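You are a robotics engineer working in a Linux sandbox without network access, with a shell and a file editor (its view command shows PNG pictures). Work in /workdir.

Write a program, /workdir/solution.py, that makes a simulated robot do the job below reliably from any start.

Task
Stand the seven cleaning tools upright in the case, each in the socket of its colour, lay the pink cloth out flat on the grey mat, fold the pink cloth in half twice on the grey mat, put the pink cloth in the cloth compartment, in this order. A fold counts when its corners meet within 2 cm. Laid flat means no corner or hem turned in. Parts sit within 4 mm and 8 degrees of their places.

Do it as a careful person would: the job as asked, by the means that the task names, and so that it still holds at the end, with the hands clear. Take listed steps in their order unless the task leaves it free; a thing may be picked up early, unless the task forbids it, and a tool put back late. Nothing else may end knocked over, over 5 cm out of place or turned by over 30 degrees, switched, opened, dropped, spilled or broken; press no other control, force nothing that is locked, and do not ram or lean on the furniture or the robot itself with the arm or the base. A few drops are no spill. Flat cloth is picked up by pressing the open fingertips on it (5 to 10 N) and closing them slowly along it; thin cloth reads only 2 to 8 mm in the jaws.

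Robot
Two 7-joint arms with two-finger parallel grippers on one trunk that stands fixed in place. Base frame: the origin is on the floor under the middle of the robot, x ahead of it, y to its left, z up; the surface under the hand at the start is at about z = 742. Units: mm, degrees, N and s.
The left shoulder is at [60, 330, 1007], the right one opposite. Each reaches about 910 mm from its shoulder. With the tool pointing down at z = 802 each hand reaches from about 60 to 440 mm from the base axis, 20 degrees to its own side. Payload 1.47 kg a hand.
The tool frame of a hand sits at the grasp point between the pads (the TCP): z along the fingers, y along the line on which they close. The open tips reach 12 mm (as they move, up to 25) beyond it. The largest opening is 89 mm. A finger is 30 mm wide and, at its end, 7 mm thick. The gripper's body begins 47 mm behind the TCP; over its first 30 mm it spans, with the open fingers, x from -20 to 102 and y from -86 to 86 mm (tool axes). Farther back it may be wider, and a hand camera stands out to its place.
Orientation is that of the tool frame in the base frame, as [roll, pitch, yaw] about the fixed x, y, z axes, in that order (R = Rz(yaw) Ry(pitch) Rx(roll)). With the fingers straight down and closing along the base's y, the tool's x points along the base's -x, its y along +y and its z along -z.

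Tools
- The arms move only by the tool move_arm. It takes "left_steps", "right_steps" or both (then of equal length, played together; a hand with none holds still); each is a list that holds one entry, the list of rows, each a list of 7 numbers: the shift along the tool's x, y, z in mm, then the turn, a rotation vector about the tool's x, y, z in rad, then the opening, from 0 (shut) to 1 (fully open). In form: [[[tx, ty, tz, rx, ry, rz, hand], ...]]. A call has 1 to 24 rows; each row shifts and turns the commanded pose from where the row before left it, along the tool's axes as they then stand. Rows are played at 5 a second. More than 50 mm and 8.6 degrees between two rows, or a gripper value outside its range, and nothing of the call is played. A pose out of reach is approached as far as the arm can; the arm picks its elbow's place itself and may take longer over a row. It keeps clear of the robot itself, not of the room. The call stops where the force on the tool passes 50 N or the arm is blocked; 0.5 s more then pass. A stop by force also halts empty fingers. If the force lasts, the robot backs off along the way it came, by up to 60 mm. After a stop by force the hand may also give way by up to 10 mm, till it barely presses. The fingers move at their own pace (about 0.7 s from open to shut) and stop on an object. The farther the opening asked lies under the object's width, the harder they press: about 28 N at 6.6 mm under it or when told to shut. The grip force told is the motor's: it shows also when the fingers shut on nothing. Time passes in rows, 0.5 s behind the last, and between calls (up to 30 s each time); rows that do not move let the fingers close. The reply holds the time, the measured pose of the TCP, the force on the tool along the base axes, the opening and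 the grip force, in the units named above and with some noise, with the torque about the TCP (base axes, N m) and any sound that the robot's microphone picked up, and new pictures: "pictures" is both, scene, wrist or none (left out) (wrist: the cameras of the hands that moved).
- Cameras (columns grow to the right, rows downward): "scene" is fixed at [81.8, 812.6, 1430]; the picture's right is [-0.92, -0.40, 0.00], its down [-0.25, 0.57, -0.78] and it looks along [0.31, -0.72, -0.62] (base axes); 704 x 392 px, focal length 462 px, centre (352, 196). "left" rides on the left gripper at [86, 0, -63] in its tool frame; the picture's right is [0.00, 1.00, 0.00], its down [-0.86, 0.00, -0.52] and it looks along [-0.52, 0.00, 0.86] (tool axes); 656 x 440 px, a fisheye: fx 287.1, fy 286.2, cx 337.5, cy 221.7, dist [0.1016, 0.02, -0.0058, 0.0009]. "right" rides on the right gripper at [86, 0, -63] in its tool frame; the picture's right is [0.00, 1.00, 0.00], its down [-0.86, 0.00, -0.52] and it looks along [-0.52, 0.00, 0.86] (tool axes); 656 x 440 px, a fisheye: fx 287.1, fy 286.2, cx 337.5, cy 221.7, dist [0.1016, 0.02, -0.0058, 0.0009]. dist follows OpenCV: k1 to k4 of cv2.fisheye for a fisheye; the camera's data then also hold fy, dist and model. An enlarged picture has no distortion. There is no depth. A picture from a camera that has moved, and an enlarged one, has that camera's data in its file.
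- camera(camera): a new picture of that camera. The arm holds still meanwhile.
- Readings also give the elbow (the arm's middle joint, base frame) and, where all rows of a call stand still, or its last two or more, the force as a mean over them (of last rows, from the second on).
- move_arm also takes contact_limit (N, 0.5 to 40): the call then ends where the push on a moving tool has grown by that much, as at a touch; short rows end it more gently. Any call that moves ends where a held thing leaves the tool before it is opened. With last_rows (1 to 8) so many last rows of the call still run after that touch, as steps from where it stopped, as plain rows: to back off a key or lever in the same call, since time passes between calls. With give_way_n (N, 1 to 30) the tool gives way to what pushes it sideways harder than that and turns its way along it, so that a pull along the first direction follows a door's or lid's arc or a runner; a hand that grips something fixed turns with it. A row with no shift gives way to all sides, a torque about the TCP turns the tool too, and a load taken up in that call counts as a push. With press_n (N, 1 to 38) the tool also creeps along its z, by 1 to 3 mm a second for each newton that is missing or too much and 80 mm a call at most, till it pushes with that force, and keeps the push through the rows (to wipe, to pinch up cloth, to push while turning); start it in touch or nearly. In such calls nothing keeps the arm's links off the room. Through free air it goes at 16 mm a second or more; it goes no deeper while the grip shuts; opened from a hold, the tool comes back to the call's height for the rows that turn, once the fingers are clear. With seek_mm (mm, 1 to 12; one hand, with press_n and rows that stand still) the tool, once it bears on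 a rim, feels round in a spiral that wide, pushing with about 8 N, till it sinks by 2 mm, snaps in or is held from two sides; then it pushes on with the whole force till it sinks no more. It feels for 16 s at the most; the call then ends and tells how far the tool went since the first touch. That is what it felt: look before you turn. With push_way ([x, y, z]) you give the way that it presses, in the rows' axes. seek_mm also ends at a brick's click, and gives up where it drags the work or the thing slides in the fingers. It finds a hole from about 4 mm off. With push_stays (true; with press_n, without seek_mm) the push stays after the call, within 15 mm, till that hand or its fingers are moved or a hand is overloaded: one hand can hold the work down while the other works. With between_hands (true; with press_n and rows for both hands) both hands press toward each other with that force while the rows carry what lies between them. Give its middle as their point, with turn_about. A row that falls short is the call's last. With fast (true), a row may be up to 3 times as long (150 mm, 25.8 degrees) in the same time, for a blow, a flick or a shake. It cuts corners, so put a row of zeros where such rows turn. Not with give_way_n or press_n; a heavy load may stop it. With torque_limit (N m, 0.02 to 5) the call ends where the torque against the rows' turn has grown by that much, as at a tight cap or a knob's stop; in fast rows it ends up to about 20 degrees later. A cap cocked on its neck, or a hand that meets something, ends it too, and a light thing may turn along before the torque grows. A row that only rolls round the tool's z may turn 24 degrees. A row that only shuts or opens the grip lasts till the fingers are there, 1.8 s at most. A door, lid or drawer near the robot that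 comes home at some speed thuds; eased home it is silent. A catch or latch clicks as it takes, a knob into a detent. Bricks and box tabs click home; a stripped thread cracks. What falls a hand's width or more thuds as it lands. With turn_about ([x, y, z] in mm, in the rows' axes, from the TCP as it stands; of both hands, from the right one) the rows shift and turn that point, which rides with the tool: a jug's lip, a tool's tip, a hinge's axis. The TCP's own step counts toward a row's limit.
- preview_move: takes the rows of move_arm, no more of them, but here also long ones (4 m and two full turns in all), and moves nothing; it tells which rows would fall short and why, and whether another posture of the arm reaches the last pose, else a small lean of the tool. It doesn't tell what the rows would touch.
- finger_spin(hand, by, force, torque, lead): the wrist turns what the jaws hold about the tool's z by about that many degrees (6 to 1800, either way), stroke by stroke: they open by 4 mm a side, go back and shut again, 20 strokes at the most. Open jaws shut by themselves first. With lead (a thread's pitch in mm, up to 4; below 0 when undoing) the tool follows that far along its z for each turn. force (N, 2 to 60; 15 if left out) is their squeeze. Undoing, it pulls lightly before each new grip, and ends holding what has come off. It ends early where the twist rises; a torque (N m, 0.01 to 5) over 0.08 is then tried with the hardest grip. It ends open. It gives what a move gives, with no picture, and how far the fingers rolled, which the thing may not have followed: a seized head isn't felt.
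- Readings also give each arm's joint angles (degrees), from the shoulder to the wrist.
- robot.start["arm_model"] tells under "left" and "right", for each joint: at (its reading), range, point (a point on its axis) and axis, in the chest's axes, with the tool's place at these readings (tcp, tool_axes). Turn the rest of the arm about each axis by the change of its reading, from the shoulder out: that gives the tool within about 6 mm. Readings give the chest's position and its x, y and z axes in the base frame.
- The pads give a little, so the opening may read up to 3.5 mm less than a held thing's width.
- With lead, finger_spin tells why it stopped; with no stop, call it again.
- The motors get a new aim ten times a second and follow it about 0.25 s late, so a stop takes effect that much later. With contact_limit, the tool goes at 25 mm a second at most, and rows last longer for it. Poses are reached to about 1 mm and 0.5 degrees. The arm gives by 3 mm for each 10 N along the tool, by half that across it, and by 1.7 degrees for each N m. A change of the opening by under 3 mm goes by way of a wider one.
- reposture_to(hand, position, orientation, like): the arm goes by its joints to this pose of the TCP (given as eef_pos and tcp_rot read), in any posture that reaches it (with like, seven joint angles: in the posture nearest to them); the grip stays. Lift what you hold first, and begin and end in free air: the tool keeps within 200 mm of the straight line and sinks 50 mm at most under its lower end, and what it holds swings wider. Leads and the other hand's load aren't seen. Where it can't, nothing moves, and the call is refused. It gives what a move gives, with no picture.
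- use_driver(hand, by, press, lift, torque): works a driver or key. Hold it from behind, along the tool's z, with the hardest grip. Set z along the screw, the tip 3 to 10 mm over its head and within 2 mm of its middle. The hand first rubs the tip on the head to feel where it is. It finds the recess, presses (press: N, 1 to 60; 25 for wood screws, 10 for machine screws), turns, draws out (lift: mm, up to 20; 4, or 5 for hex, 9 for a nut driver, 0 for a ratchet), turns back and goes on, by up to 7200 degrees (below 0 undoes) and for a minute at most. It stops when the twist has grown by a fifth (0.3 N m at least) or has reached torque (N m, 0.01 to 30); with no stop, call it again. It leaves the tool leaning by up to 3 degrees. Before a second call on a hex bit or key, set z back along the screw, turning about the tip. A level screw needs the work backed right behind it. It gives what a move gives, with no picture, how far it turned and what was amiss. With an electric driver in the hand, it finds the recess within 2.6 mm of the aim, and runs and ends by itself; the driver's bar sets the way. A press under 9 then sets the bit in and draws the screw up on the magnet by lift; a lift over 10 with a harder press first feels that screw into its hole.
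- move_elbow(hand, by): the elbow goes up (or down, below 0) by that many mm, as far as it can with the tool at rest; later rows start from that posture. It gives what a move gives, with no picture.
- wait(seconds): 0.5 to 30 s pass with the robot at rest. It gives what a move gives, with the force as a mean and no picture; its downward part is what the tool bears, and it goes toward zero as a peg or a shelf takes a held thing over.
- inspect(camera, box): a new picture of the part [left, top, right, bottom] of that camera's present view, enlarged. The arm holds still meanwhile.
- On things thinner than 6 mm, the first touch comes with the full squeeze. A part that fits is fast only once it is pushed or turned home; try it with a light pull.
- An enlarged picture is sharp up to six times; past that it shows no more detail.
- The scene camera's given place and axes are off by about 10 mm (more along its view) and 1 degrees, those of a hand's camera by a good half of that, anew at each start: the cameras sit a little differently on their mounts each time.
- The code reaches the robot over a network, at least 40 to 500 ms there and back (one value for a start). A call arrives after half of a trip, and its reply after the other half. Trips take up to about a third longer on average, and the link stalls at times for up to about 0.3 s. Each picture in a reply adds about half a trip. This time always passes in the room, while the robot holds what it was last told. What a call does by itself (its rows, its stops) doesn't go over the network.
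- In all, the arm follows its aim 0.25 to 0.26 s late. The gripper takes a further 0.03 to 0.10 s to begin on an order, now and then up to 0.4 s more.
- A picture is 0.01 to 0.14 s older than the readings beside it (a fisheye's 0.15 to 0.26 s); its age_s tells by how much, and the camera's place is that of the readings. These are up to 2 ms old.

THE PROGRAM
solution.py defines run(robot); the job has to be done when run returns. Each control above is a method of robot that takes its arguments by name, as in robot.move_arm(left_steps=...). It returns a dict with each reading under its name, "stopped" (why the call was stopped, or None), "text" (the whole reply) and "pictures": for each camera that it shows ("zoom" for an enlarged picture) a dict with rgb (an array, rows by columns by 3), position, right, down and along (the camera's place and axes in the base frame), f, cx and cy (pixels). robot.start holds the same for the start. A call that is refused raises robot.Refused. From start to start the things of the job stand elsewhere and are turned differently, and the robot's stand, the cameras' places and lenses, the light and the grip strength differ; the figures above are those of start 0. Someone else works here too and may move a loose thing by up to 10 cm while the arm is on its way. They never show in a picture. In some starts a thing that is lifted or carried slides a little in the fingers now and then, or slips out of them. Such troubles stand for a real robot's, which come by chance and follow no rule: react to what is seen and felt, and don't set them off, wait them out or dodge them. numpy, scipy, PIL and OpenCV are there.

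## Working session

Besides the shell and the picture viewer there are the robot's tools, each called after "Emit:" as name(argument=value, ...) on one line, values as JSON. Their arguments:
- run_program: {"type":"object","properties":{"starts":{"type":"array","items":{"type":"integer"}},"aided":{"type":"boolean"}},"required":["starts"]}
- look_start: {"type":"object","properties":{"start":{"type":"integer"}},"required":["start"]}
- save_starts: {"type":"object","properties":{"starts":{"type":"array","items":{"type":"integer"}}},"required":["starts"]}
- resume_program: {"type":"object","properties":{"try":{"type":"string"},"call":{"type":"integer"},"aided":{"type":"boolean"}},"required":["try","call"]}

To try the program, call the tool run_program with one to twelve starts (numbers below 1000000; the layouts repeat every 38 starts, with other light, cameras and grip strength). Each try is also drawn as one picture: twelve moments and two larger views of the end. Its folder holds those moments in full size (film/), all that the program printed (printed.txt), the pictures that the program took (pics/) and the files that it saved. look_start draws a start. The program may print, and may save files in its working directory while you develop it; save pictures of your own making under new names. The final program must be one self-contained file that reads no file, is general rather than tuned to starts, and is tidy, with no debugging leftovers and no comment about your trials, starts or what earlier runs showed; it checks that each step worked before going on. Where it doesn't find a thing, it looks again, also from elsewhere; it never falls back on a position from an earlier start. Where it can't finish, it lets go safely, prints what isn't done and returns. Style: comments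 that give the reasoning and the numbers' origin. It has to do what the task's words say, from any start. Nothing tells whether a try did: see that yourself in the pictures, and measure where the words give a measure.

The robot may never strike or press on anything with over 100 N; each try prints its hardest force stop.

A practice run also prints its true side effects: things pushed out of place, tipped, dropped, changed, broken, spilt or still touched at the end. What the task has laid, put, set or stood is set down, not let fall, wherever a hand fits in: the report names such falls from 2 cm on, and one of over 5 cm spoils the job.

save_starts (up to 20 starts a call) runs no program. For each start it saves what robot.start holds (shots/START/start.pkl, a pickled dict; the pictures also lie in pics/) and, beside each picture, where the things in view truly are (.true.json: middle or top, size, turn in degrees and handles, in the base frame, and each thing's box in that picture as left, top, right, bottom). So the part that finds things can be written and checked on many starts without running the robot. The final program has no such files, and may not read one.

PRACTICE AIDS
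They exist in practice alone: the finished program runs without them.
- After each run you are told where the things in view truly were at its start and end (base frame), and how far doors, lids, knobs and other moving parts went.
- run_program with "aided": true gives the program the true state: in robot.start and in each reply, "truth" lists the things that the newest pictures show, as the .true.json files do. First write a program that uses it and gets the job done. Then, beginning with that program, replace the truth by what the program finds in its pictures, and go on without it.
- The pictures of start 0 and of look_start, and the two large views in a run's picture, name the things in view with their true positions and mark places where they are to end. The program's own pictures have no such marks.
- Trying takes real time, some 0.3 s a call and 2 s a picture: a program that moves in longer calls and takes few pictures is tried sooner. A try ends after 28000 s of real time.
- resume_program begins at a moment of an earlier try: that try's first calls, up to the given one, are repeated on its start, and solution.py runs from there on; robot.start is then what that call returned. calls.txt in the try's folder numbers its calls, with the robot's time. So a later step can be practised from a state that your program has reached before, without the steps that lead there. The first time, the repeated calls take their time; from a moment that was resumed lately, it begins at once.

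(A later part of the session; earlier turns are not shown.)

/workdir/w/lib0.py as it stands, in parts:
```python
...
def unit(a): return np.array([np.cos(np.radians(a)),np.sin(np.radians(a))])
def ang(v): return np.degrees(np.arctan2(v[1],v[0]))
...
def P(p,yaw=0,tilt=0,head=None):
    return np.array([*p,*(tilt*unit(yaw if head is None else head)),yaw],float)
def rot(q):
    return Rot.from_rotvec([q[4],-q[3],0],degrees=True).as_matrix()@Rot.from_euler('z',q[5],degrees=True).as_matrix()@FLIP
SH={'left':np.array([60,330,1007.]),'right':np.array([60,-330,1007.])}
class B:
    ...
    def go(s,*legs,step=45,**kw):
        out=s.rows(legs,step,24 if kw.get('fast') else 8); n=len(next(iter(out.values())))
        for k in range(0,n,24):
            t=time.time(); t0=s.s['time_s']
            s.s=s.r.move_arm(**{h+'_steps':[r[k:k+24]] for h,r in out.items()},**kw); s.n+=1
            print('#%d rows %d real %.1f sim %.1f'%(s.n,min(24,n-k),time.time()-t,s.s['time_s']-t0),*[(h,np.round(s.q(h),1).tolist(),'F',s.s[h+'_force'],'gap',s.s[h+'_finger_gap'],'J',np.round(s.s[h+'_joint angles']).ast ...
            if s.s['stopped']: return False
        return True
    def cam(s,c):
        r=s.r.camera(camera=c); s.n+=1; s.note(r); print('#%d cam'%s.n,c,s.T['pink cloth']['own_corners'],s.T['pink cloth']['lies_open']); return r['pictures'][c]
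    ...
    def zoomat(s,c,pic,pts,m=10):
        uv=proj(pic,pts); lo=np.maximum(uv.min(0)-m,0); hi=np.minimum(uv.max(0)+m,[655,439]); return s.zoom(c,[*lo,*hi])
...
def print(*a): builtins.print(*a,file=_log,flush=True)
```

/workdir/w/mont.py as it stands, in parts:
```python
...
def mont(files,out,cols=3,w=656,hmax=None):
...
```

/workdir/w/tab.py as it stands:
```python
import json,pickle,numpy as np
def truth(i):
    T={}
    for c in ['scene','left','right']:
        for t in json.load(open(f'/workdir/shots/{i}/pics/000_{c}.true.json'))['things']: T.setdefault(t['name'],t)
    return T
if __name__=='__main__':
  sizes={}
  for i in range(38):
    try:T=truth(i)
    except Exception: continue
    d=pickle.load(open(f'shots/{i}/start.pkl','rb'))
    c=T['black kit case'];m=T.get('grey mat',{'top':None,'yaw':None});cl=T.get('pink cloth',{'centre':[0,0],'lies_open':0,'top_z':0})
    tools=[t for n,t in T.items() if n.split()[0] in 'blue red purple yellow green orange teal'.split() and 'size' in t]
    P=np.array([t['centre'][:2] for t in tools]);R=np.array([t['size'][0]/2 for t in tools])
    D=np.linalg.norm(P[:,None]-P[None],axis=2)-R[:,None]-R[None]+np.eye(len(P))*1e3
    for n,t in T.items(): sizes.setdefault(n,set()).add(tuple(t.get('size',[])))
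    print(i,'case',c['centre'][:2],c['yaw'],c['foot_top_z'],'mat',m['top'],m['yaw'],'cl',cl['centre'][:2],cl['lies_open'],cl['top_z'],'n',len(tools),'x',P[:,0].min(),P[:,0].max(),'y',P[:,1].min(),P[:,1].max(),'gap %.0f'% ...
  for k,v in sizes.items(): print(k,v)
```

View /workdir/w/a.png

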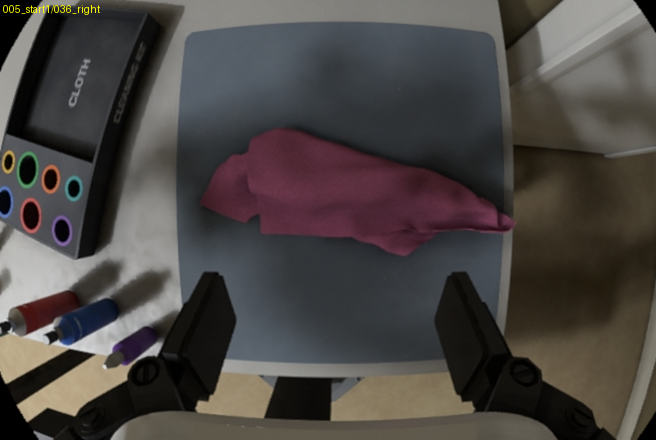

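```bash
cd /workdir; cat >> w/lib0.py <<'E'
def ext(g): return np.interp(g,[0,15,30,45,60,75,89],[24.3,25.2,24.9,23.4,21,17.2,12.3])
def tipP(p,yaw=0,tilt=0,head=None):
    q=P(p,yaw,tilt,head); q[:3]-=25*rot(q)[:,2]; q[2]+=15*abs(rot(q)[2,0]); return q
def dz(q,d): q=q.copy(); q[2]+=d; return q
def pinch(b,h,xy,yaw,op=40,tilt=0,press=2.0,n=5,z0=742):
    q=tipP([*xy,z0],yaw,tilt)
    b.go({h:[*dz(q,70),op]},{h:dz(q,10)})
    b.go({h:dz(q,-6)},contact_limit=4,step=4)
    q[2]=b.q(h)[2]-press
    b.go({h:q},{h:0,'n':n},{h:0,'n':2})
    print('pinched',b.s[h+'_finger_gap'],b.s[h+'_grasp_force'],b.s[h+'_force'])
    return q
E
cat w/lib0.py - > solution.py <<'E'
def run(robot):
    b=B(robot)
    q=pinch(b,'left',[549,30],-10)
    b.cam('left')
    b.go({'left':dz(q,40)},{'left':tipP([590,60,800],-50,35)},step=25)
    b.cam('left')
    d=np.array(b.T['pink cloth']['own_corners'][3])
    q=pinch(b,'right',[d[0]+8,d[1]-18],-90)
    b.cam('right')
    b.go({'right':dz(q,40)},step=20)
    b.go({'right':tipP([600,-150,1000],-90),'left':tipP([600,10,1000],90)})
    b.go({'right':tipP([600,-200,1000],-90),'left':tipP([600,60,1000],90)},contact_limit=2.5)
    b.cam('scene');b.cam('left')
    w=(b.q('left')[1]-b.q('right')[1])/2-2
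    f=lambda x,z:{'right':tipP([x,-90-w,z],-90),'left':tipP([x,-90+w,z],90)}
    b.go(f(690,1000),f(660,940),f(450,770),f(420,748),step=25)
    b.go({'left':40,'right':40,'n':2},f(420,850))
    b.go({'right':[*P([500,-100,930],0,28),89],'left':[*P([400,330,1000],-30,20),89]})
    pic=b.cam('right'); b.zoomat('right',pic,b.T['pink cloth']['own_corners'],20)
E
```

```text
(no output)
```

Emit:
resume_program(try="005_start1", call=28, aided=true)

```text
start 1: the program ran to its end; ended at 98 s after 20 calls; force stops 0; side effects: none; picture: runs/006_start1/film.png
truly, at the start (base frame, mm): black kit case middle [655.0, 244.0, 755.0], turned -17.0 degrees; blue screen spray middle [418.0, 184.0, 788.0], turned -10.0 degrees; red air duster middle [422.0, 253.0, 792.0], turned 133.0 degrees; purple dropper bottle middle [390.0, 127.0, 779.0], turned -93.0 degrees; yellow keyboard brush middle [484.0, 425.0, 783.0], turned -102.0 degrees; green gel pot middle [546.0, 432.0, 768.0], turned 121.0 degrees; orange swab tube middle [404.0, 461.0, 782.0], turned -68.0 degrees; teal lens pen middle [373.0, 388.0, 778.0], turned 64.0 degrees; pink cloth middle [525.0, -115.0, 762.0], its own corners [[452.0, -50.0, 761.0], [508.0, -105.0, 743.0], [482.0, -160.0, 745.0], [592.0, -44.0, 743.0]], 28% lying open; grey mat top [560.0, -105.0, 742.0], turned -90.0 degrees; cloth compartment top [707.0, 227.0, 746.0], turned -17.0 degrees
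truly, at the end (base frame, mm): black kit case middle [655.0, 244.0, 755.0], turned -17.0 degrees; blue screen spray middle [418.0, 184.0, 788.0], turned -10.0 degrees; red air duster middle [422.0, 253.0, 792.0], turned 133.0 degrees; purple dropper bottle middle [390.0, 127.0, 779.0], turned -93.0 degrees; yellow keyboard brush middle [484.0, 425.0, 783.0], turned -102.0 degrees; green gel pot middle [546.0, 432.0, 768.0], turned 121.0 degrees; orange swab tube middle [404.0, 461.0, 782.0], turned -68.0 degrees; teal lens pen middle [373.0, 388.0, 778.0], turned 64.0 degrees; pink cloth middle [655.0, -98.0, 754.0], its own corners [[592.0, -228.0, 758.0], [640.0, -23.0, 743.0], [679.0, 55.0, 765.0], [630.0, -93.0, 764.0]], 31% lying open; grey mat top [560.0, -105.0, 742.0], turned -90.0 degrees; cloth compartment top [707.0, 227.0, 746.0], turned -17.0 degrees
truly, parts that move: light switch rocker turns from -7 (shut) to 7 (open) degrees: 7 at the start, 7 to 7 on the way, 7 at the end
```

```bash
cd /workdir; d=$(ls -d runs/* | tail -1); sed "s/'J', \[[^]]*\]//g; s/[',]//g" $d/log.txt | cut -c1-220; python3 w/mont.py 3 560 ${d#runs/}::-7:
```

```text
#1 rows 11 real 2.3 sim 3.4 (left [550.3 28.2 776.3 -0.3 0.1 -9.7] F [-0.7 0.7 -0.2] gap 39.3 ) 
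#2 rows 4 real 2.8 sim 1.7 (left [549.9 30.3 768.0 -0.1 0.0 -9.7] F [-0.6 0.1 1.2] gap 39.3 ) stopped in row 4 (left hand): the force on the tool changed by as much as was asked; the commanded pose now lies on the rows l
#3 rows 8 real 7.2 sim 3.6 (left [549.6 29.1 768.1 0.3 -0.2 -10.2] F [0.5 -0.3 5.1] gap 2.4 ) 
pinched 2.4 19.5 [0.5 -0.3 5.1]
#4 cam left [[528.0 -277.0 773.0] [525.0 -161.0 745.0] [544.0 30.0 752.0] [516.0 -21.0 743.0]] 0.32
#5 rows 12 real 9.2 sim 3.8 (left [579.4 71.4 827.9 22.5 -26.7 -50.0] F [-1.1 -0.7 -0.1] gap 2.4 ) 
#6 cam left [[535.0 -253.0 772.0] [522.0 -153.0 745.0] [583.0 69.0 811.0] [557.0 8.0 748.0]] 0.31
#7 rows 17 real 9.8 sim 5.0 (right [563.9 -9.6 775.7 0.1 0.0 -89.9] F [-0.1 0.2 0.3] gap 40.0 ) 
#8 rows 4 real 7.1 sim 1.8 (right [565.6 -9.6 769.9 0.2 0.0 -89.9] F [-0.5 -0.1 1.9] gap 40.0 ) stopped in row 4 (right hand): the force on the tool changed by as much as was asked; the commanded pose now lies on the row
#9 rows 8 real 25.7 sim 8.6 (right [567.3 -10.3 771.3 0.3 0.1 -90.3] F [1.5 -0.6 4.2] gap 8.0 ) 
pinched 8.0 4.5 [1.5 -0.6 4.2]
#10 cam right [[524.0 -238.0 756.0] [522.0 -143.0 743.0] [582.0 68.0 810.0] [564.0 16.0 751.0]] 0.31
#11 rows 2 real 6.5 sim 2.3 (right [562.2 -10.3 805.9 -0.6 -0.0 -89.7] F [-0.6 -0.5 0.1] gap 3.5 ) 
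#12 rows 22 real 18.4 sim 5.2 (left [593.4 -7.3 1029.3 0.0 -2.2 88.5] F [-2.4 -22.6 1.1] gap 2.4 ) (right [596.3 -133.7 1026.9 0.3 1.5 -88.8] F [1.7 22.0 -0.9] gap 3.5 ) 
#13 rows 2 real 5.4 sim 1.7 (left [599.3 11.9 1027.1 0.2 -0.7 89.8] F [0.3 -4.2 -1.0] gap 2.4 ) (right [599.7 -153.5 1026.2 0.2 0.8 -89.7] F [0.1 5.2 -0.4] gap 2.7 ) stopped in row 1 (left hand): the force on the tool ch
#14 cam scene [[555.0 -235.0 791.0] [584.0 -7.0 743.0] [599.0 8.0 1011.0] [593.0 -130.0 1005.0]] 0.12
#15 cam left [[569.0 -218.0 784.0] [584.0 -7.0 743.0] [599.0 8.0 1011.0] [593.0 -130.0 1005.0]] 0.12
#16 rows 20 real 3.8 sim 2.4 (left [641.4 1.4 1026.3 0.1 0.1 90.1] F [-1.1 -4.2 0.0] gap 2.4 ) (right [643.6 -163.2 1026.4 -0.0 -0.1 -90.1] F [0.3 3.7 0.9] gap 2.7 ) 
#17 rows 9 real 8.1 sim 4.8 (left [422.4 -2.2 872.1 0.1 0.6 90.1] F [0.6 0.6 -0.2] gap 40.3 ) (right [422.2 -173.8 873.9 0.1 -0.5 -90.1] F [0.5 -0.4 -0.8] gap 39.6 ) 
#18 rows 18 real 2.7 sim 4.4 (left [399.3 327.6 998.8 17.1 -10.2 -30.1] F [0.4 -0.8 -0.5] gap 88.6 ) (right [500.2 -99.5 930.6 27.7 -0.2 -0.1] F [0.1 -0.7 0.5] gap 88.7 ) 
#19 cam right [[592.0 -228.0 758.0] [640.0 -23.0 743.0] [679.0 55.0 765.0] [630.0 -93.0 764.0]] 0.31
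```

View /workdir/w/a.png

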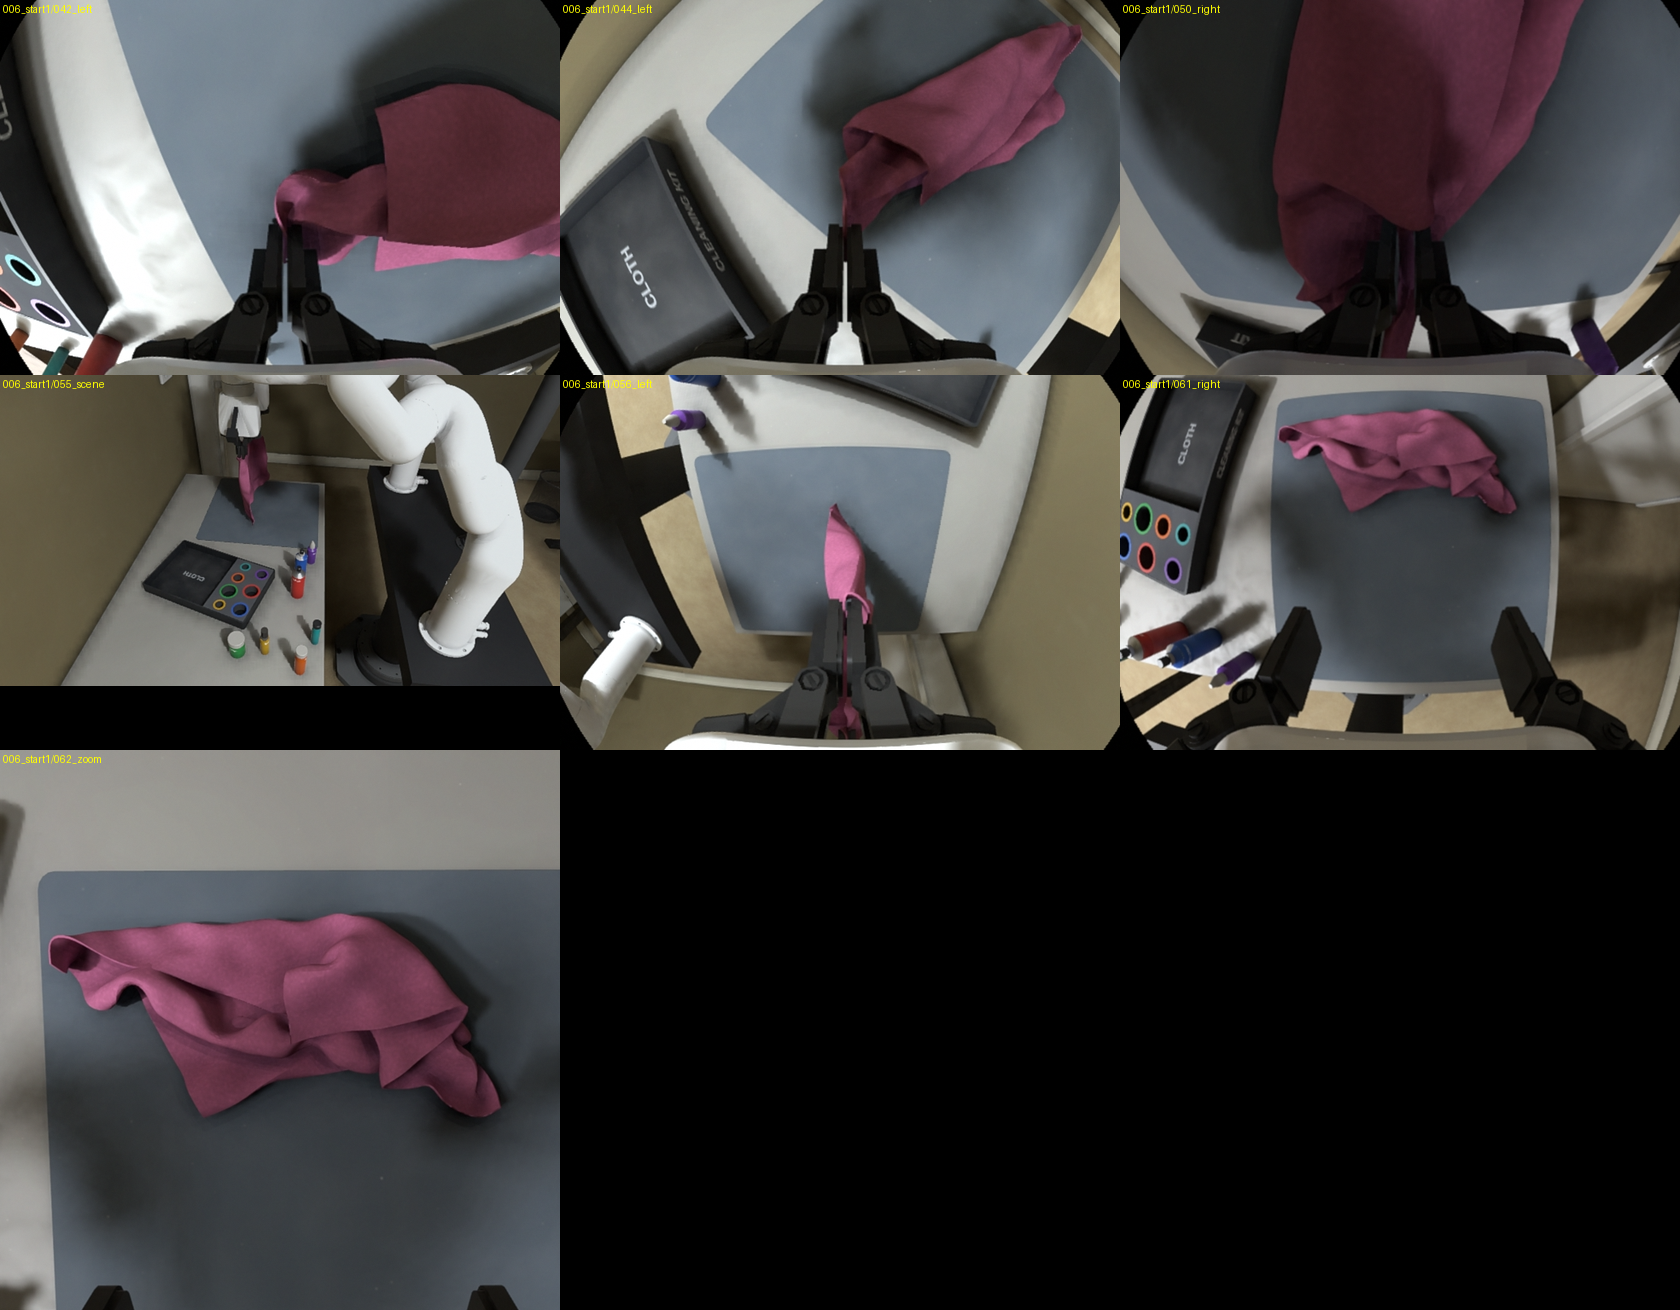

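```bash
cd /workdir
cat w/lib0.py - > solution.py <<'E'
def viewpose(target,dist,yaw,tilt,head=None,off=0):
    q=P([0,0,0],yaw,tilt,head); R=rot(q); a=np.radians(31.2+off)
    q[:3]=np.array(target)-R@(np.array([86,0,-63])+dist*np.array([-np.sin(a),0,np.cos(a)])); return q
def run(robot):
    b=B(robot); c=b.T['black kit case']; cc=np.r_[np.array(c['centre'][:2])-92*unit(c['yaw']),770]
    pts=[cc+[*(60*i*unit(c['yaw'])+95*j*unit(c['yaw']+90)),0] for i in (-1,1) for j in (-1,1)]
    for rows in ([[-600,0,0,0,0,0,1]],[[0,-380,0,0,0,0,1]],[[0,0,20,0,0,0,1],[0,0,0,0,0,2,1]],[[0,0,20,0,0,0,1]]):
        r=robot.preview_move(left_steps=[rows]); print({k:v for k,v in r.items()})
    b.go({'left':P([400,330,1000],0),'right':P([400,-250,1000],0)})
    for h,vs in (('left',[(260,0,25,0,0),(260,90,10,0,-10),(240,-90,10,0,-10),(330,0,65,0,0),(210,20,30,20,0),(350,-45,40,-20,0)]),('right',[(380,40,70,40,0),(380,130,45,40,-20),(380,-50,45,40,-20),(300,40,50,40,-10),(420,60,60,40,-10)])):
        for v in vs:
            b.go({h:viewpose(cc,*v)},{h:89,'n':2}); 
            if 'short' in b.s['text']: print(b.s['text'][:300])
            pic=b.cam(h); b.zoomat(h,pic,pts,5)
        b.go({h:P([400,330 if h=='left' else -250,1000],0)})
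    # tools from the side
    for n,t in list(b.T.items()):
        if n.split()[0] in 'blue red purple yellow green orange teal'.split():
            p=np.array(t['centre']); hd=ang(p-SH['left'])
            b.go({'left':viewpose(p,215,hd,-5,hd,5)},{'left':89,'n':2})
            pic=b.cam('left'); b.zoomat('left',pic,[p+[0,0,55],p-[0,0,55]],40)
    # the right hand seen by the left
    b.go({'left':P([450,130,1060],-90,80),'right':P([450,-150,900],0)},{'left':89,'n':2})
    for yaw,op in ((90,89),(90,50),(90,30),(90,0),(0,0)):
        b.go({'right':[*P([450,-150,900],yaw),op]},{'right':op,'n':2})
        pic=b.cam('left'); b.zoomat('left',pic,[[330,-150,870],[570,-150,870],[330,-150,1130],[570,-150,1130]],5); print('HAND',b.s['right_eef_pos'],b.s['right_tcp_rot'],b.s['right_finger_gap'])
E
```

```text
(no output)
```

Emit:
run_program(starts=[1,6,34], aided=true)

```text
start 1: the program ran to its end; ended at 120 s after 80 calls; force stops 0; side effects: none; picture: runs/007_start1/film.png
truly, at the start (base frame, mm): black kit case middle [655.0, 244.0, 755.0], turned -17.0 degrees; blue screen spray middle [418.0, 184.0, 788.0], turned -10.0 degrees; red air duster middle [422.0, 253.0, 792.0], turned 133.0 degrees; purple dropper bottle middle [390.0, 127.0, 779.0], turned -93.0 degrees; yellow keyboard brush middle [484.0, 425.0, 783.0], turned -102.0 degrees; green gel pot middle [546.0, 432.0, 768.0], turned 121.0 degrees; orange swab tube middle [404.0, 461.0, 782.0], turned -68.0 degrees; teal lens pen middle [373.0, 388.0, 778.0], turned 64.0 degrees; pink cloth middle [525.0, -115.0, 762.0], its own corners [[452.0, -50.0, 761.0], [508.0, -105.0, 743.0], [482.0, -160.0, 745.0], [592.0, -44.0, 743.0]], 28% lying open; grey mat top [560.0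, -105.0, 742.0], turned -90.0 degrees; cloth compartment top [707.0, 227.0, 746.0], turned -17.0 degrees
truly, at the end (base frame, mm): black kit case middle [655.0, 244.0, 755.0], turned -17.0 degrees; blue screen spray middle [418.0, 184.0, 788.0], turned -10.0 degrees; red air duster middle [422.0, 253.0, 792.0], turned 133.0 degrees; purple dropper bottle middle [390.0, 127.0, 779.0], turned -93.0 degrees; yellow keyboard brush middle [484.0, 425.0, 783.0], turned -102.0 degrees; green gel pot middle [546.0, 432.0, 768.0], turned 121.0 degrees; orange swab tube middle [404.0, 461.0, 782.0], turned -68.0 degrees; teal lens pen middle [373.0, 388.0, 778.0], turned 64.0 degrees; pink cloth middle [525.0, -115.0, 762.0], its own corners [[452.0, -50.0, 761.0], [508.0, -105.0, 743.0], [482.0, -160.0, 745.0], [592.0, -44.0, 743.0]], 28% lying open; grey mat top [560.0, -105.0, 742.0], turned -90.0 degrees; cloth compartment top [707.0, 227.0, 746.0], turned -17.0 degrees

start 6: the program ran to its end; ended at 123 s after 80 calls; force stops 1, the hardest at 50 N; side effects: none; picture: runs/007_start6/film.png
truly, at the start (base frame, mm): black kit case middle [642.0, 361.0, 755.0], turned -20.0 degrees; blue screen spray middle [555.0, 175.0, 788.0], turned -56.0 degrees; red air duster middle [409.0, 535.0, 792.0], turned -123.0 degrees; purple dropper bottle middle [426.0, 171.0, 779.0], turned 4.0 degrees; yellow keyboard brush middle [403.0, 286.0, 783.0], turned -91.0 degrees; green gel pot middle [480.0, 541.0, 768.0], turned 90.0 degrees; orange swab tube middle [367.0, 194.0, 782.0], turned 66.0 degrees; teal lens pen middle [360.0, 439.0, 778.0], turned -130.0 degrees; pink cloth middle [530.0, -26.0, 762.0], its own corners [[474.0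, 36.0, 759.0], [523.0, -14.0, 743.0], [469.0, -57.0, 746.0], [604.0, 40.0, 743.0]], 24% lying open; grey mat top [510.0, -55.0, 742.0], turned -90.0 degrees; cloth compartment top [693.0, 342.0, 746.0], turned -20.0 degrees; light switch rocker middle [836.0, -230.0, 1143.0], turned to 7.0 degrees (shut -7.0, open 7.0)
truly, at the end (base frame, mm): black kit case middle [642.0, 361.0, 755.0], turned -20.0 degrees; blue screen spray middle [555.0, 175.0, 788.0], turned -56.0 degrees; red air duster middle [409.0, 535.0, 792.0], turned -123.0 degrees; purple dropper bottle middle [426.0, 171.0, 779.0], turned 4.0 degrees; yellow keyboard brush middle [403.0, 286.0, 783.0], turned -91.0 degrees; green gel pot middle [480.0, 541.0, 768.0], turned 90.0 degrees; orange swab tube middle [367.0, 194.0, 782.0], turned 66.0 degrees; teal lens pen middle [360.0, 439.0, 778.0], turned -130.0 degrees; pink cloth middle [530.0, -26.0, 762.0], its own corners [[474.0, 36.0, 759.0], [523.0, -14.0, 743.0], [469.0, -57.0, 746.0], [604.0, 40.0, 743.0]], 24% lying open; grey mat top [510.0, -55.0, 742.0], turned -90.0 degrees; cloth compartment top [693.0, 342.0, 746.0], turned -20.0 degrees
truly, parts that move: light switch rocker turns from -7 (shut) to 7 (open) degrees: 7 at the start, 7 to 7 on the way, 7 at the end

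start 34: the program ran to its end; ended at 111 s after 79 calls; force stops 0; side effects: none; picture: runs/007_start34/film.png
truly, at the start (base frame, mm): black kit case middle [567.0, 186.0, 755.0], turned 16.0 degrees; blue screen spray middle [556.0, 417.0, 788.0], turned -69.0 degrees; red air duster middle [351.0, 394.0, 792.0], turned -154.0 degrees; purple dropper bottle middle [362.0, 148.0, 779.0], turned -159.0 degrees; yellow keyboard brush middle [412.0, 353.0, 783.0], turned -110.0 degrees; green gel pot middle [449.0, 433.0, 768.0], turned 152.0 degrees; orange swab tube middle [311.0, 117.0, 782.0], turned -117.0 degrees; teal lens pen middle [321.0, 238.0, 778.0], turned 50.0 degrees; pink cloth middle [526.0, -104.0, 762.0], its own corners [[477.0, -30.0, 753.0], [516.0, -92.0, 743.0], [469.0, -133.0, 754.0], [602.0, -35.0, 743.0]], 26% lying open; grey mat top [510.0, -155.0, 742.0], turned -90.0 degrees; cloth compartment top [619.0, 201.0, 746.0], turned 16.0 degrees
truly, at the end (base frame, mm): black kit case middle [567.0, 186.0, 755.0], turned 16.0 degrees; blue screen spray middle [556.0, 417.0, 788.0], turned -69.0 degrees; red air duster middle [351.0, 394.0, 792.0], turned -154.0 degrees; purple dropper bottle middle [362.0, 148.0, 779.0], turned -159.0 degrees; yellow keyboard brush middle [412.0, 353.0, 783.0], turned -110.0 degrees; green gel pot middle [449.0, 433.0, 768.0], turned 152.0 degrees; orange swab tube middle [311.0, 117.0, 782.0], turned -117.0 degrees; teal lens pen middle [321.0, 238.0, 778.0], turned 50.0 degrees; pink cloth middle [526.0, -104.0, 762.0], its own corners [[477.0, -30.0, 753.0], [516.0, -92.0, 743.0], [469.0, -133.0, 754.0], [602.0, -35.0, 743.0]], 26% lying open; grey mat top [510.0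, -155.0, 742.0], turned -90.0 degrees; cloth compartment top [619.0, 201.0, 746.0], turned 16.0 degrees
```

```bash
cd /workdir; d=runs/007_start1; grep -v "^#" $d/log.txt | cut -c1-700;  grep rows $d/log.txt | sed "s/'F', \[[^]]*\]//g; s/[',]//g" | cut -c1-150 | sed -n '5,28p'; python3 w/mont.py 7 330 007_start1:zoom:11:18 007_start6:zoom:11:18
```

```text
{'stopped': None, 'text': 'left hand would fall short: row 1 (row 1: joint 7 at its end (1 is at the shoulder); short by 288.0 mm and 0.0 degrees; no clear posture reaches the last pose from here)', 'left hand would fall short': 'row 1 (row 1: joint 7 at its end (1 is at the shoulder); short by 288.0 mm and 0.0 degrees; no clear posture reaches the last pose from here)', 'truth': [{'name': 'black kit case', 'centre': [655.0, 244.0, 755.0], 'size': [298.0, 188.0, 30.0], 'yaw': -17.0, 'tilt': 0, 'foot_top_z': [740.0, 770.0]}, {'name': 'blue screen spray', 'centre': [418.0, 184.0, 788.0], 'size': [32.0, 32.0, 97.0], 'yaw': -10.0, 'tilt': 0, 'foot_top_z': [740.0, 837.0]}, {'name': 'red air duste
{'stopped': None, 'text': 'left hand would fall short: row 1 (row 1: the arm would meet the other arm; short by 107.0 mm and 0.0 degrees; no clear posture reaches the last pose from here; it does with the tool turned by [-21.0, 21.0, 0.0] degrees about the base axes)', 'left hand would fall short': 'row 1 (row 1: the arm would meet the other arm; short by 107.0 mm and 0.0 degrees; no clear posture reaches the last pose from here; it does with the tool turned by [-21.0, 21.0, 0.0] degrees about the base axes)', 'truth': [{'name': 'black kit case', 'centre': [655.0, 244.0, 755.0], 'size': [298.0, 188.0, 30.0], 'yaw': -17.0, 'tilt': 0, 'foot_top_z': [740.0, 770.0]}, {'name': 'blue screen spray'
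{'stopped': None, 'text': "left hand would fall short: row 2 (row 2: the arm would meet the robot's body; short by 0.0 mm and 25.0 degrees; another posture of the arm reaches the last pose)", 'left hand would fall short': "row 2 (row 2: the arm would meet the robot's body; short by 0.0 mm and 25.0 degrees; another posture of the arm reaches the last pose)", 'truth': [{'name': 'black kit case', 'centre': [655.0, 244.0, 755.0], 'size': [298.0, 188.0, 30.0], 'yaw': -17.0, 'tilt': 0, 'foot_top_z': [740.0, 770.0]}, {'name': 'blue screen spray', 'centre': [418.0, 184.0, 788.0], 'size': [32.0, 32.0, 97.0], 'yaw': -10.0, 'tilt': 0, 'foot_top_z': [740.0, 837.0]}, {'name': 'red air duster', 'centre': 
{'stopped': None, 'text': 'every row is in reach', 'every row is in reach': '', 'truth': [{'name': 'black kit case', 'centre': [655.0, 244.0, 755.0], 'size': [298.0, 188.0, 30.0], 'yaw': -17.0, 'tilt': 0, 'foot_top_z': [740.0, 770.0]}, {'name': 'blue screen spray', 'centre': [418.0, 184.0, 788.0], 'size': [32.0, 32.0, 97.0], 'yaw': -10.0, 'tilt': 0, 'foot_top_z': [740.0, 837.0]}, {'name': 'red air duster', 'centre': [422.0, 253.0, 792.0], 'size': [34.0, 34.0, 105.0], 'yaw': 133.0, 'tilt': 0, 'foot_top_z': [740.0, 845.0]}, {'name': 'purple dropper bottle', 'centre': [390.0, 127.0, 779.0], 'size': [26.0, 26.0, 79.0], 'yaw': -93.0, 'tilt': 0, 'foot_top_z': [740.0, 819.0]}, {'name': 'yellow keyb
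HAND [449.9, -150.2, 899.3] [179.9, -0.2, 90.5] 88.8
HAND [449.8, -150.9, 899.8] [179.9, -0.2, 89.9] 50.0
HAND [449.8, -149.9, 901.0] [-179.9, 0.2, 89.9] 29.8
HAND [450.4, -150.5, 899.5] [-179.9, 0.2, 89.9] 0.2
HAND [449.1, -149.5, 899.2] [-179.8, 0.0, 0.1] 0.2
#9 rows 1 real 0.8 sim 1.1 (left [539.7 269.3 927.0 9.7 -0.1 -89.5]  gap 89.0 J [-3 -1 11 128 -1 44 -81]) 
#12 rows 21 real 4.9 sim 7.5 (left [403.9 270.9 939.8 65.2 -0.4 -0.2]  gap 89.0 J [29 -51 -28 177 -137 26 124]) 
#15 rows 10 real 1.6 sim 3.9 (left [531.0 256.8 883.3 28.0 10.5 20.1]  gap 89.0 J [40 -3 -30 143 -51 20 75]) 
#18 rows 14 real 2.8 sim 4.6 (left [472.7 264.3 1005.8 37.5 -13.9 -44.8]  gap 89.0 J [50 -46 -46 155 -49 26 -4]) 
#21 rows 11 real 2.1 sim 4.1 (left [399.9 329.7 1000.4 0.3 0.0 0.3]  gap 89.0 J [46 -35 -37 136 -21 74 20]) 
#22 rows 16 real 3.0 sim 4.2 (right [407.6 137.0 960.5 53.6 44.8 39.9]  gap 88.8 J [18 32 55 136 38 -63 -38]) 
#25 rows 17 real 3.2 sim 6.6 (right [407.1 120.0 990.4 34.5 28.7 130.1]  gap 88.8 J [145 28 -89 131 59 10 -118]) 
#28 rows 24 real 4.2 sim 6.8 (right [390.8 139.8 988.0 34.4 29.2 -50.3]  gap 88.8 J [144 52 -94 126 83 30 54]) 
#29 rows 1 real 1.0 sim 1.0 (right [390.9 139.8 988.1 34.4 29.1 -50.2]  gap 88.8 J [144 52 -94 126 83 30 54]) 
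#32 rows 14 real 3.6 sim 4.7 (right [450.7 173.3 926.1 38.3 32.0 39.8]  gap 88.8 J [126 61 -80 116 106 28 -51]) 
#35 rows 6 real 1.8 sim 3.5 (right [360.7 124.1 986.7 45.9 39.1 60.2]  gap 88.8 J [153 48 -90 131 124 10 -93]) 
#38 rows 16 real 3.0 sim 5.2 (right [399.2 -248.2 1004.0 0.1 -0.4 -0.2]  gap 88.8 J [134 40 -133 133 28 78 -13]) 
#39 rows 7 real 2.3 sim 2.2 (left [464.1 167.6 892.8 -4.6 1.9 -22.2]  gap 89.0 J [65 3 -44 126 3 57 -2]) 
#42 rows 4 real 1.3 sim 2.7 (left [470.2 242.1 897.0 -4.8 1.1 -12.4]  gap 89.0 J [60 -1 -47 129 -1 57 1]) 
#45 rows 6 real 2.4 sim 3.1 (left [433.0 99.6 887.5 -4.8 2.7 -31.4]  gap 89.0 J [67 5 -36 125 3 56 -2]) 
#48 rows 10 real 2.5 sim 4.1 (left [534.4 436.3 889.1 -4.5 -1.2 12.7]  gap 89.0 J [38 19 -56 115 18 60 -13]) 
#51 rows 4 real 1.8 sim 2.8 (left [597.0 439.0 874.0 -4.9 -1.0 11.8]  gap 89.0 J [29 33 -49 99 27 66 -17]) 
#54 rows 6 real 2.1 sim 3.1 (left [451.5 478.2 890.6 -4.6 -1.6 20.7]  gap 89.0 J [46 -1 -67 130 -1 56 1]) 
#57 rows 4 real 1.2 sim 2.7 (left [420.9 398.8 885.0 -4.8 -0.9 10.9]  gap 89.0 J [48 -17 -57 140 -17 56 14]) 
#60 rows 24 real 3.7 sim 6.8 (left [449.1 130.3 1059.4 -0.0 -80.0 -89.8]  gap 89.0 J [91 -80 -78 143 0 36 -77]) (right [449.2 -148.8 899.8 -0.0 -0.0 -
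#61 rows 1 real 0.7 sim 1.0 (left [449.0 130.4 1059.3 -0.0 -80.0 -89.8]  gap 89.0 J [91 -80 -78 143 0 36 -77]) (right [449.1 -149.0 899.8 -0.0 -0.1 -0
#62 rows 14 real 2.2 sim 3.6 (right [449.9 -150.2 899.3 0.1 0.2 90.5]  gap 88.8 J [131 9 -108 132 12 52 -75]) 
#65 rows 3 real 1.1 sim 2.5 (right [449.8 -150.9 899.8 0.1 0.2 89.9]  gap 50.0 J [131 10 -108 132 12 52 -74]) 
#68 rows 3 real 0.8 sim 2.5 (right [449.8 -149.9 901.0 -0.1 -0.2 89.9]  gap 29.8 J [131 9 -107 131 11 52 -74]) 
```

View /workdir/w/a.png

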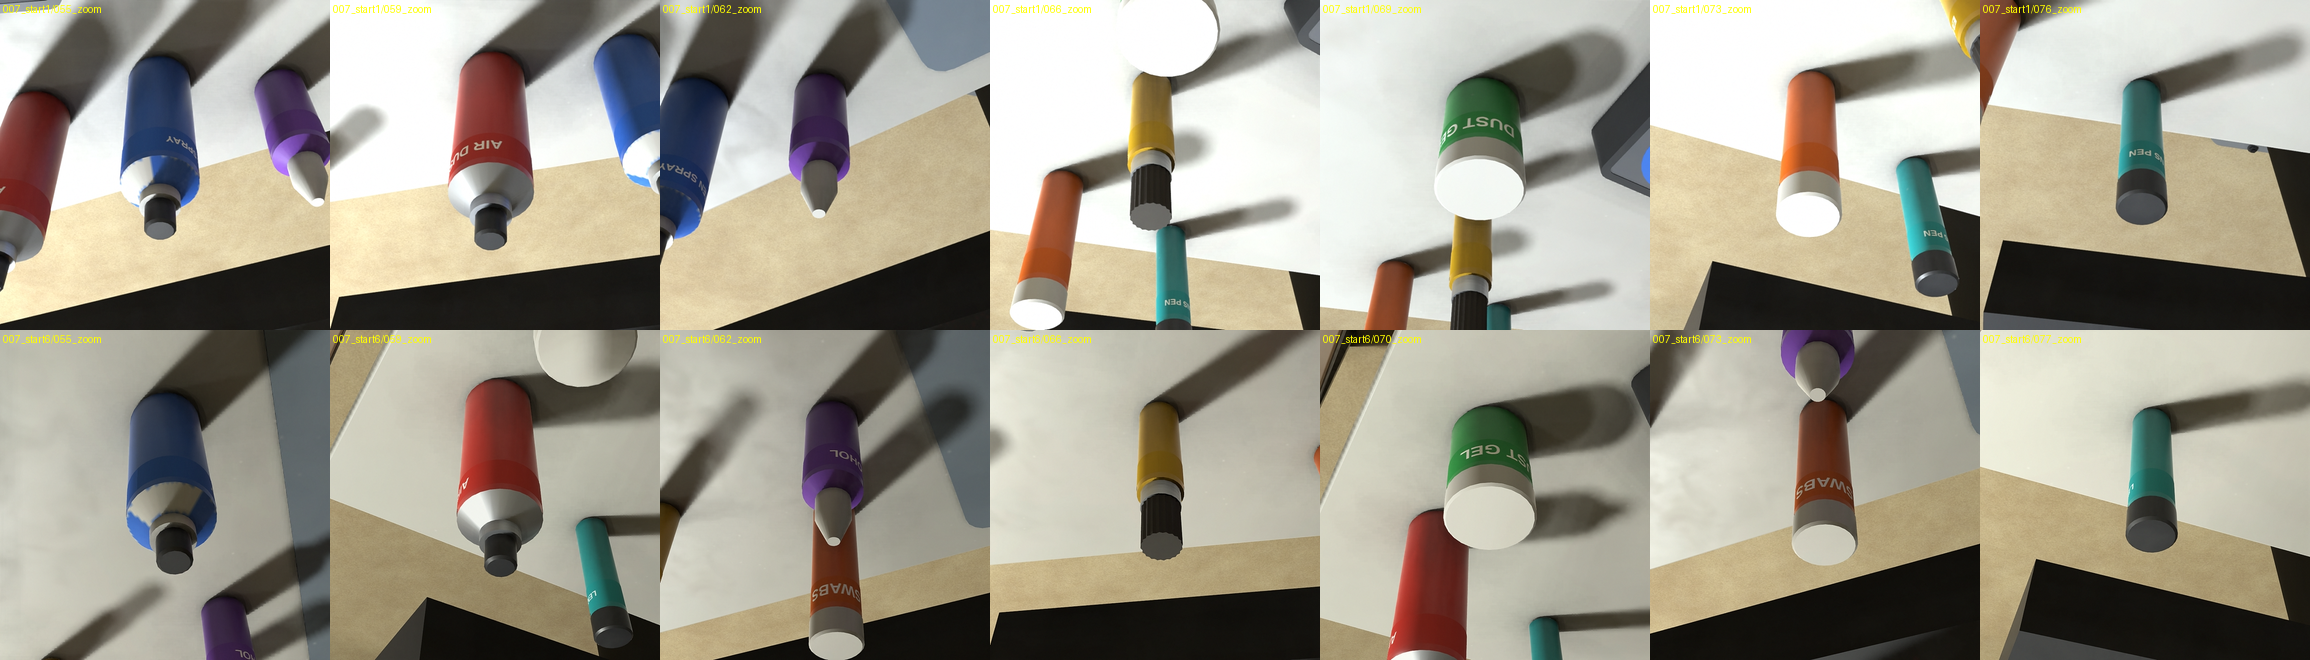

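```bash
cd /workdir; grep -B1 -A1 -E "stopped in" runs/007_start6/log.txt | sed "s/[',]//g" | cut -c1-520; grep -v "^#" runs/007_start{6,34}/log.txt -h | grep -v "^{" | grep -i short | cut -c1-300 | head -5
cat > w/pic.py <<'E'
import json,numpy as np,glob
from PIL import Image
def load(f):
    d=json.load(open(f[:-4]+'.json')); d={k:(np.array(v) if isinstance(v,list) else v) for k,v in d.items()}; d['rgb']=np.array(Image.open(f).convert('RGB')); return d
def pics(run,kind=''): return sorted(f for f in glob.glob(f'/workdir/runs/{run}/pics/*{kind}.png') if '/000_' not in f)
def proj(c,X):
    d=(np.atleast_2d(X)-np.array(c['position']))@np.array([c['right'],c['down'],c['along']]).T
    if c.get('model')=='fisheye':
        r=np.hypot(d[:,0],d[:,1])+1e-9; th=np.arctan2(r,d[:,2]); k=c['dist']; m=th*(1+k[0]*th**2+k[1]*th**4+k[2]*th**6+k[3]*th**8)/r
    else: m=1/d[:,2]
    return np.c_[c['cx']+c['f']*m*d[:,0],c['cy']+c.get('fy',c['f'])*m*d[:,1]]
E
python3 - <<'E'
import sys; sys.path.insert(0,'w')
from pic import *
import cv2
out=[]
for f in pics('007_start1','zoom')[-5:]:
    c=load(f); s=1.6
    X,Z=np.meshgrid(450+np.arange(125,-125,-1/s),900+np.arange(230,-35,-1/s))
    uv=proj(c,np.c_[X.ravel(),0*X.ravel()-150,Z.ravel()]).astype('f4').reshape(*X.shape,2)
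    im=cv2.remap(c['rgb'],uv[...,0],uv[...,1],1); im=(255*(im/255)**.6).astype('u1')
    for v in range(-120,121,20): cv2.line(im,(int((125-v)*s),0),(int((125-v)*s),999),(0,200,255) if v else (255,0,0),1)
    for v in range(-20,221,20): cv2.line(im,(0,int((230-v)*s)),(999,int((230-v)*s)),(0,200,255) if v%100 else (255,0,0),1)
    out.append(im)
Image.fromarray(np.hstack(out)).save('w/a.png')
E
```

```text
#30 cam right [[474.0 36.0 759.0] [523.0 -14.0 743.0] [469.0 -57.0 746.0] [604.0 40.0 743.0]] 0.24
#32 rows 14 real 2.7 sim 3.2 (right [394.9 273.6 975.2 37.3 33.9 -13.6] F [0.2 -0.2 0.3] gap 89.1 J [-67 -35 127 110 31 3 60]) stopped in row 7 (right hand): the force on the tool passed its limit at 50 N (the readings are from after the stop) (hand on the other arm); the commanded pose is now the measured one
#33 cam right [[474.0 36.0 759.0] [523.0 -14.0 743.0] [469.0 -57.0 746.0] [604.0 40.0 743.0]] 0.24
```

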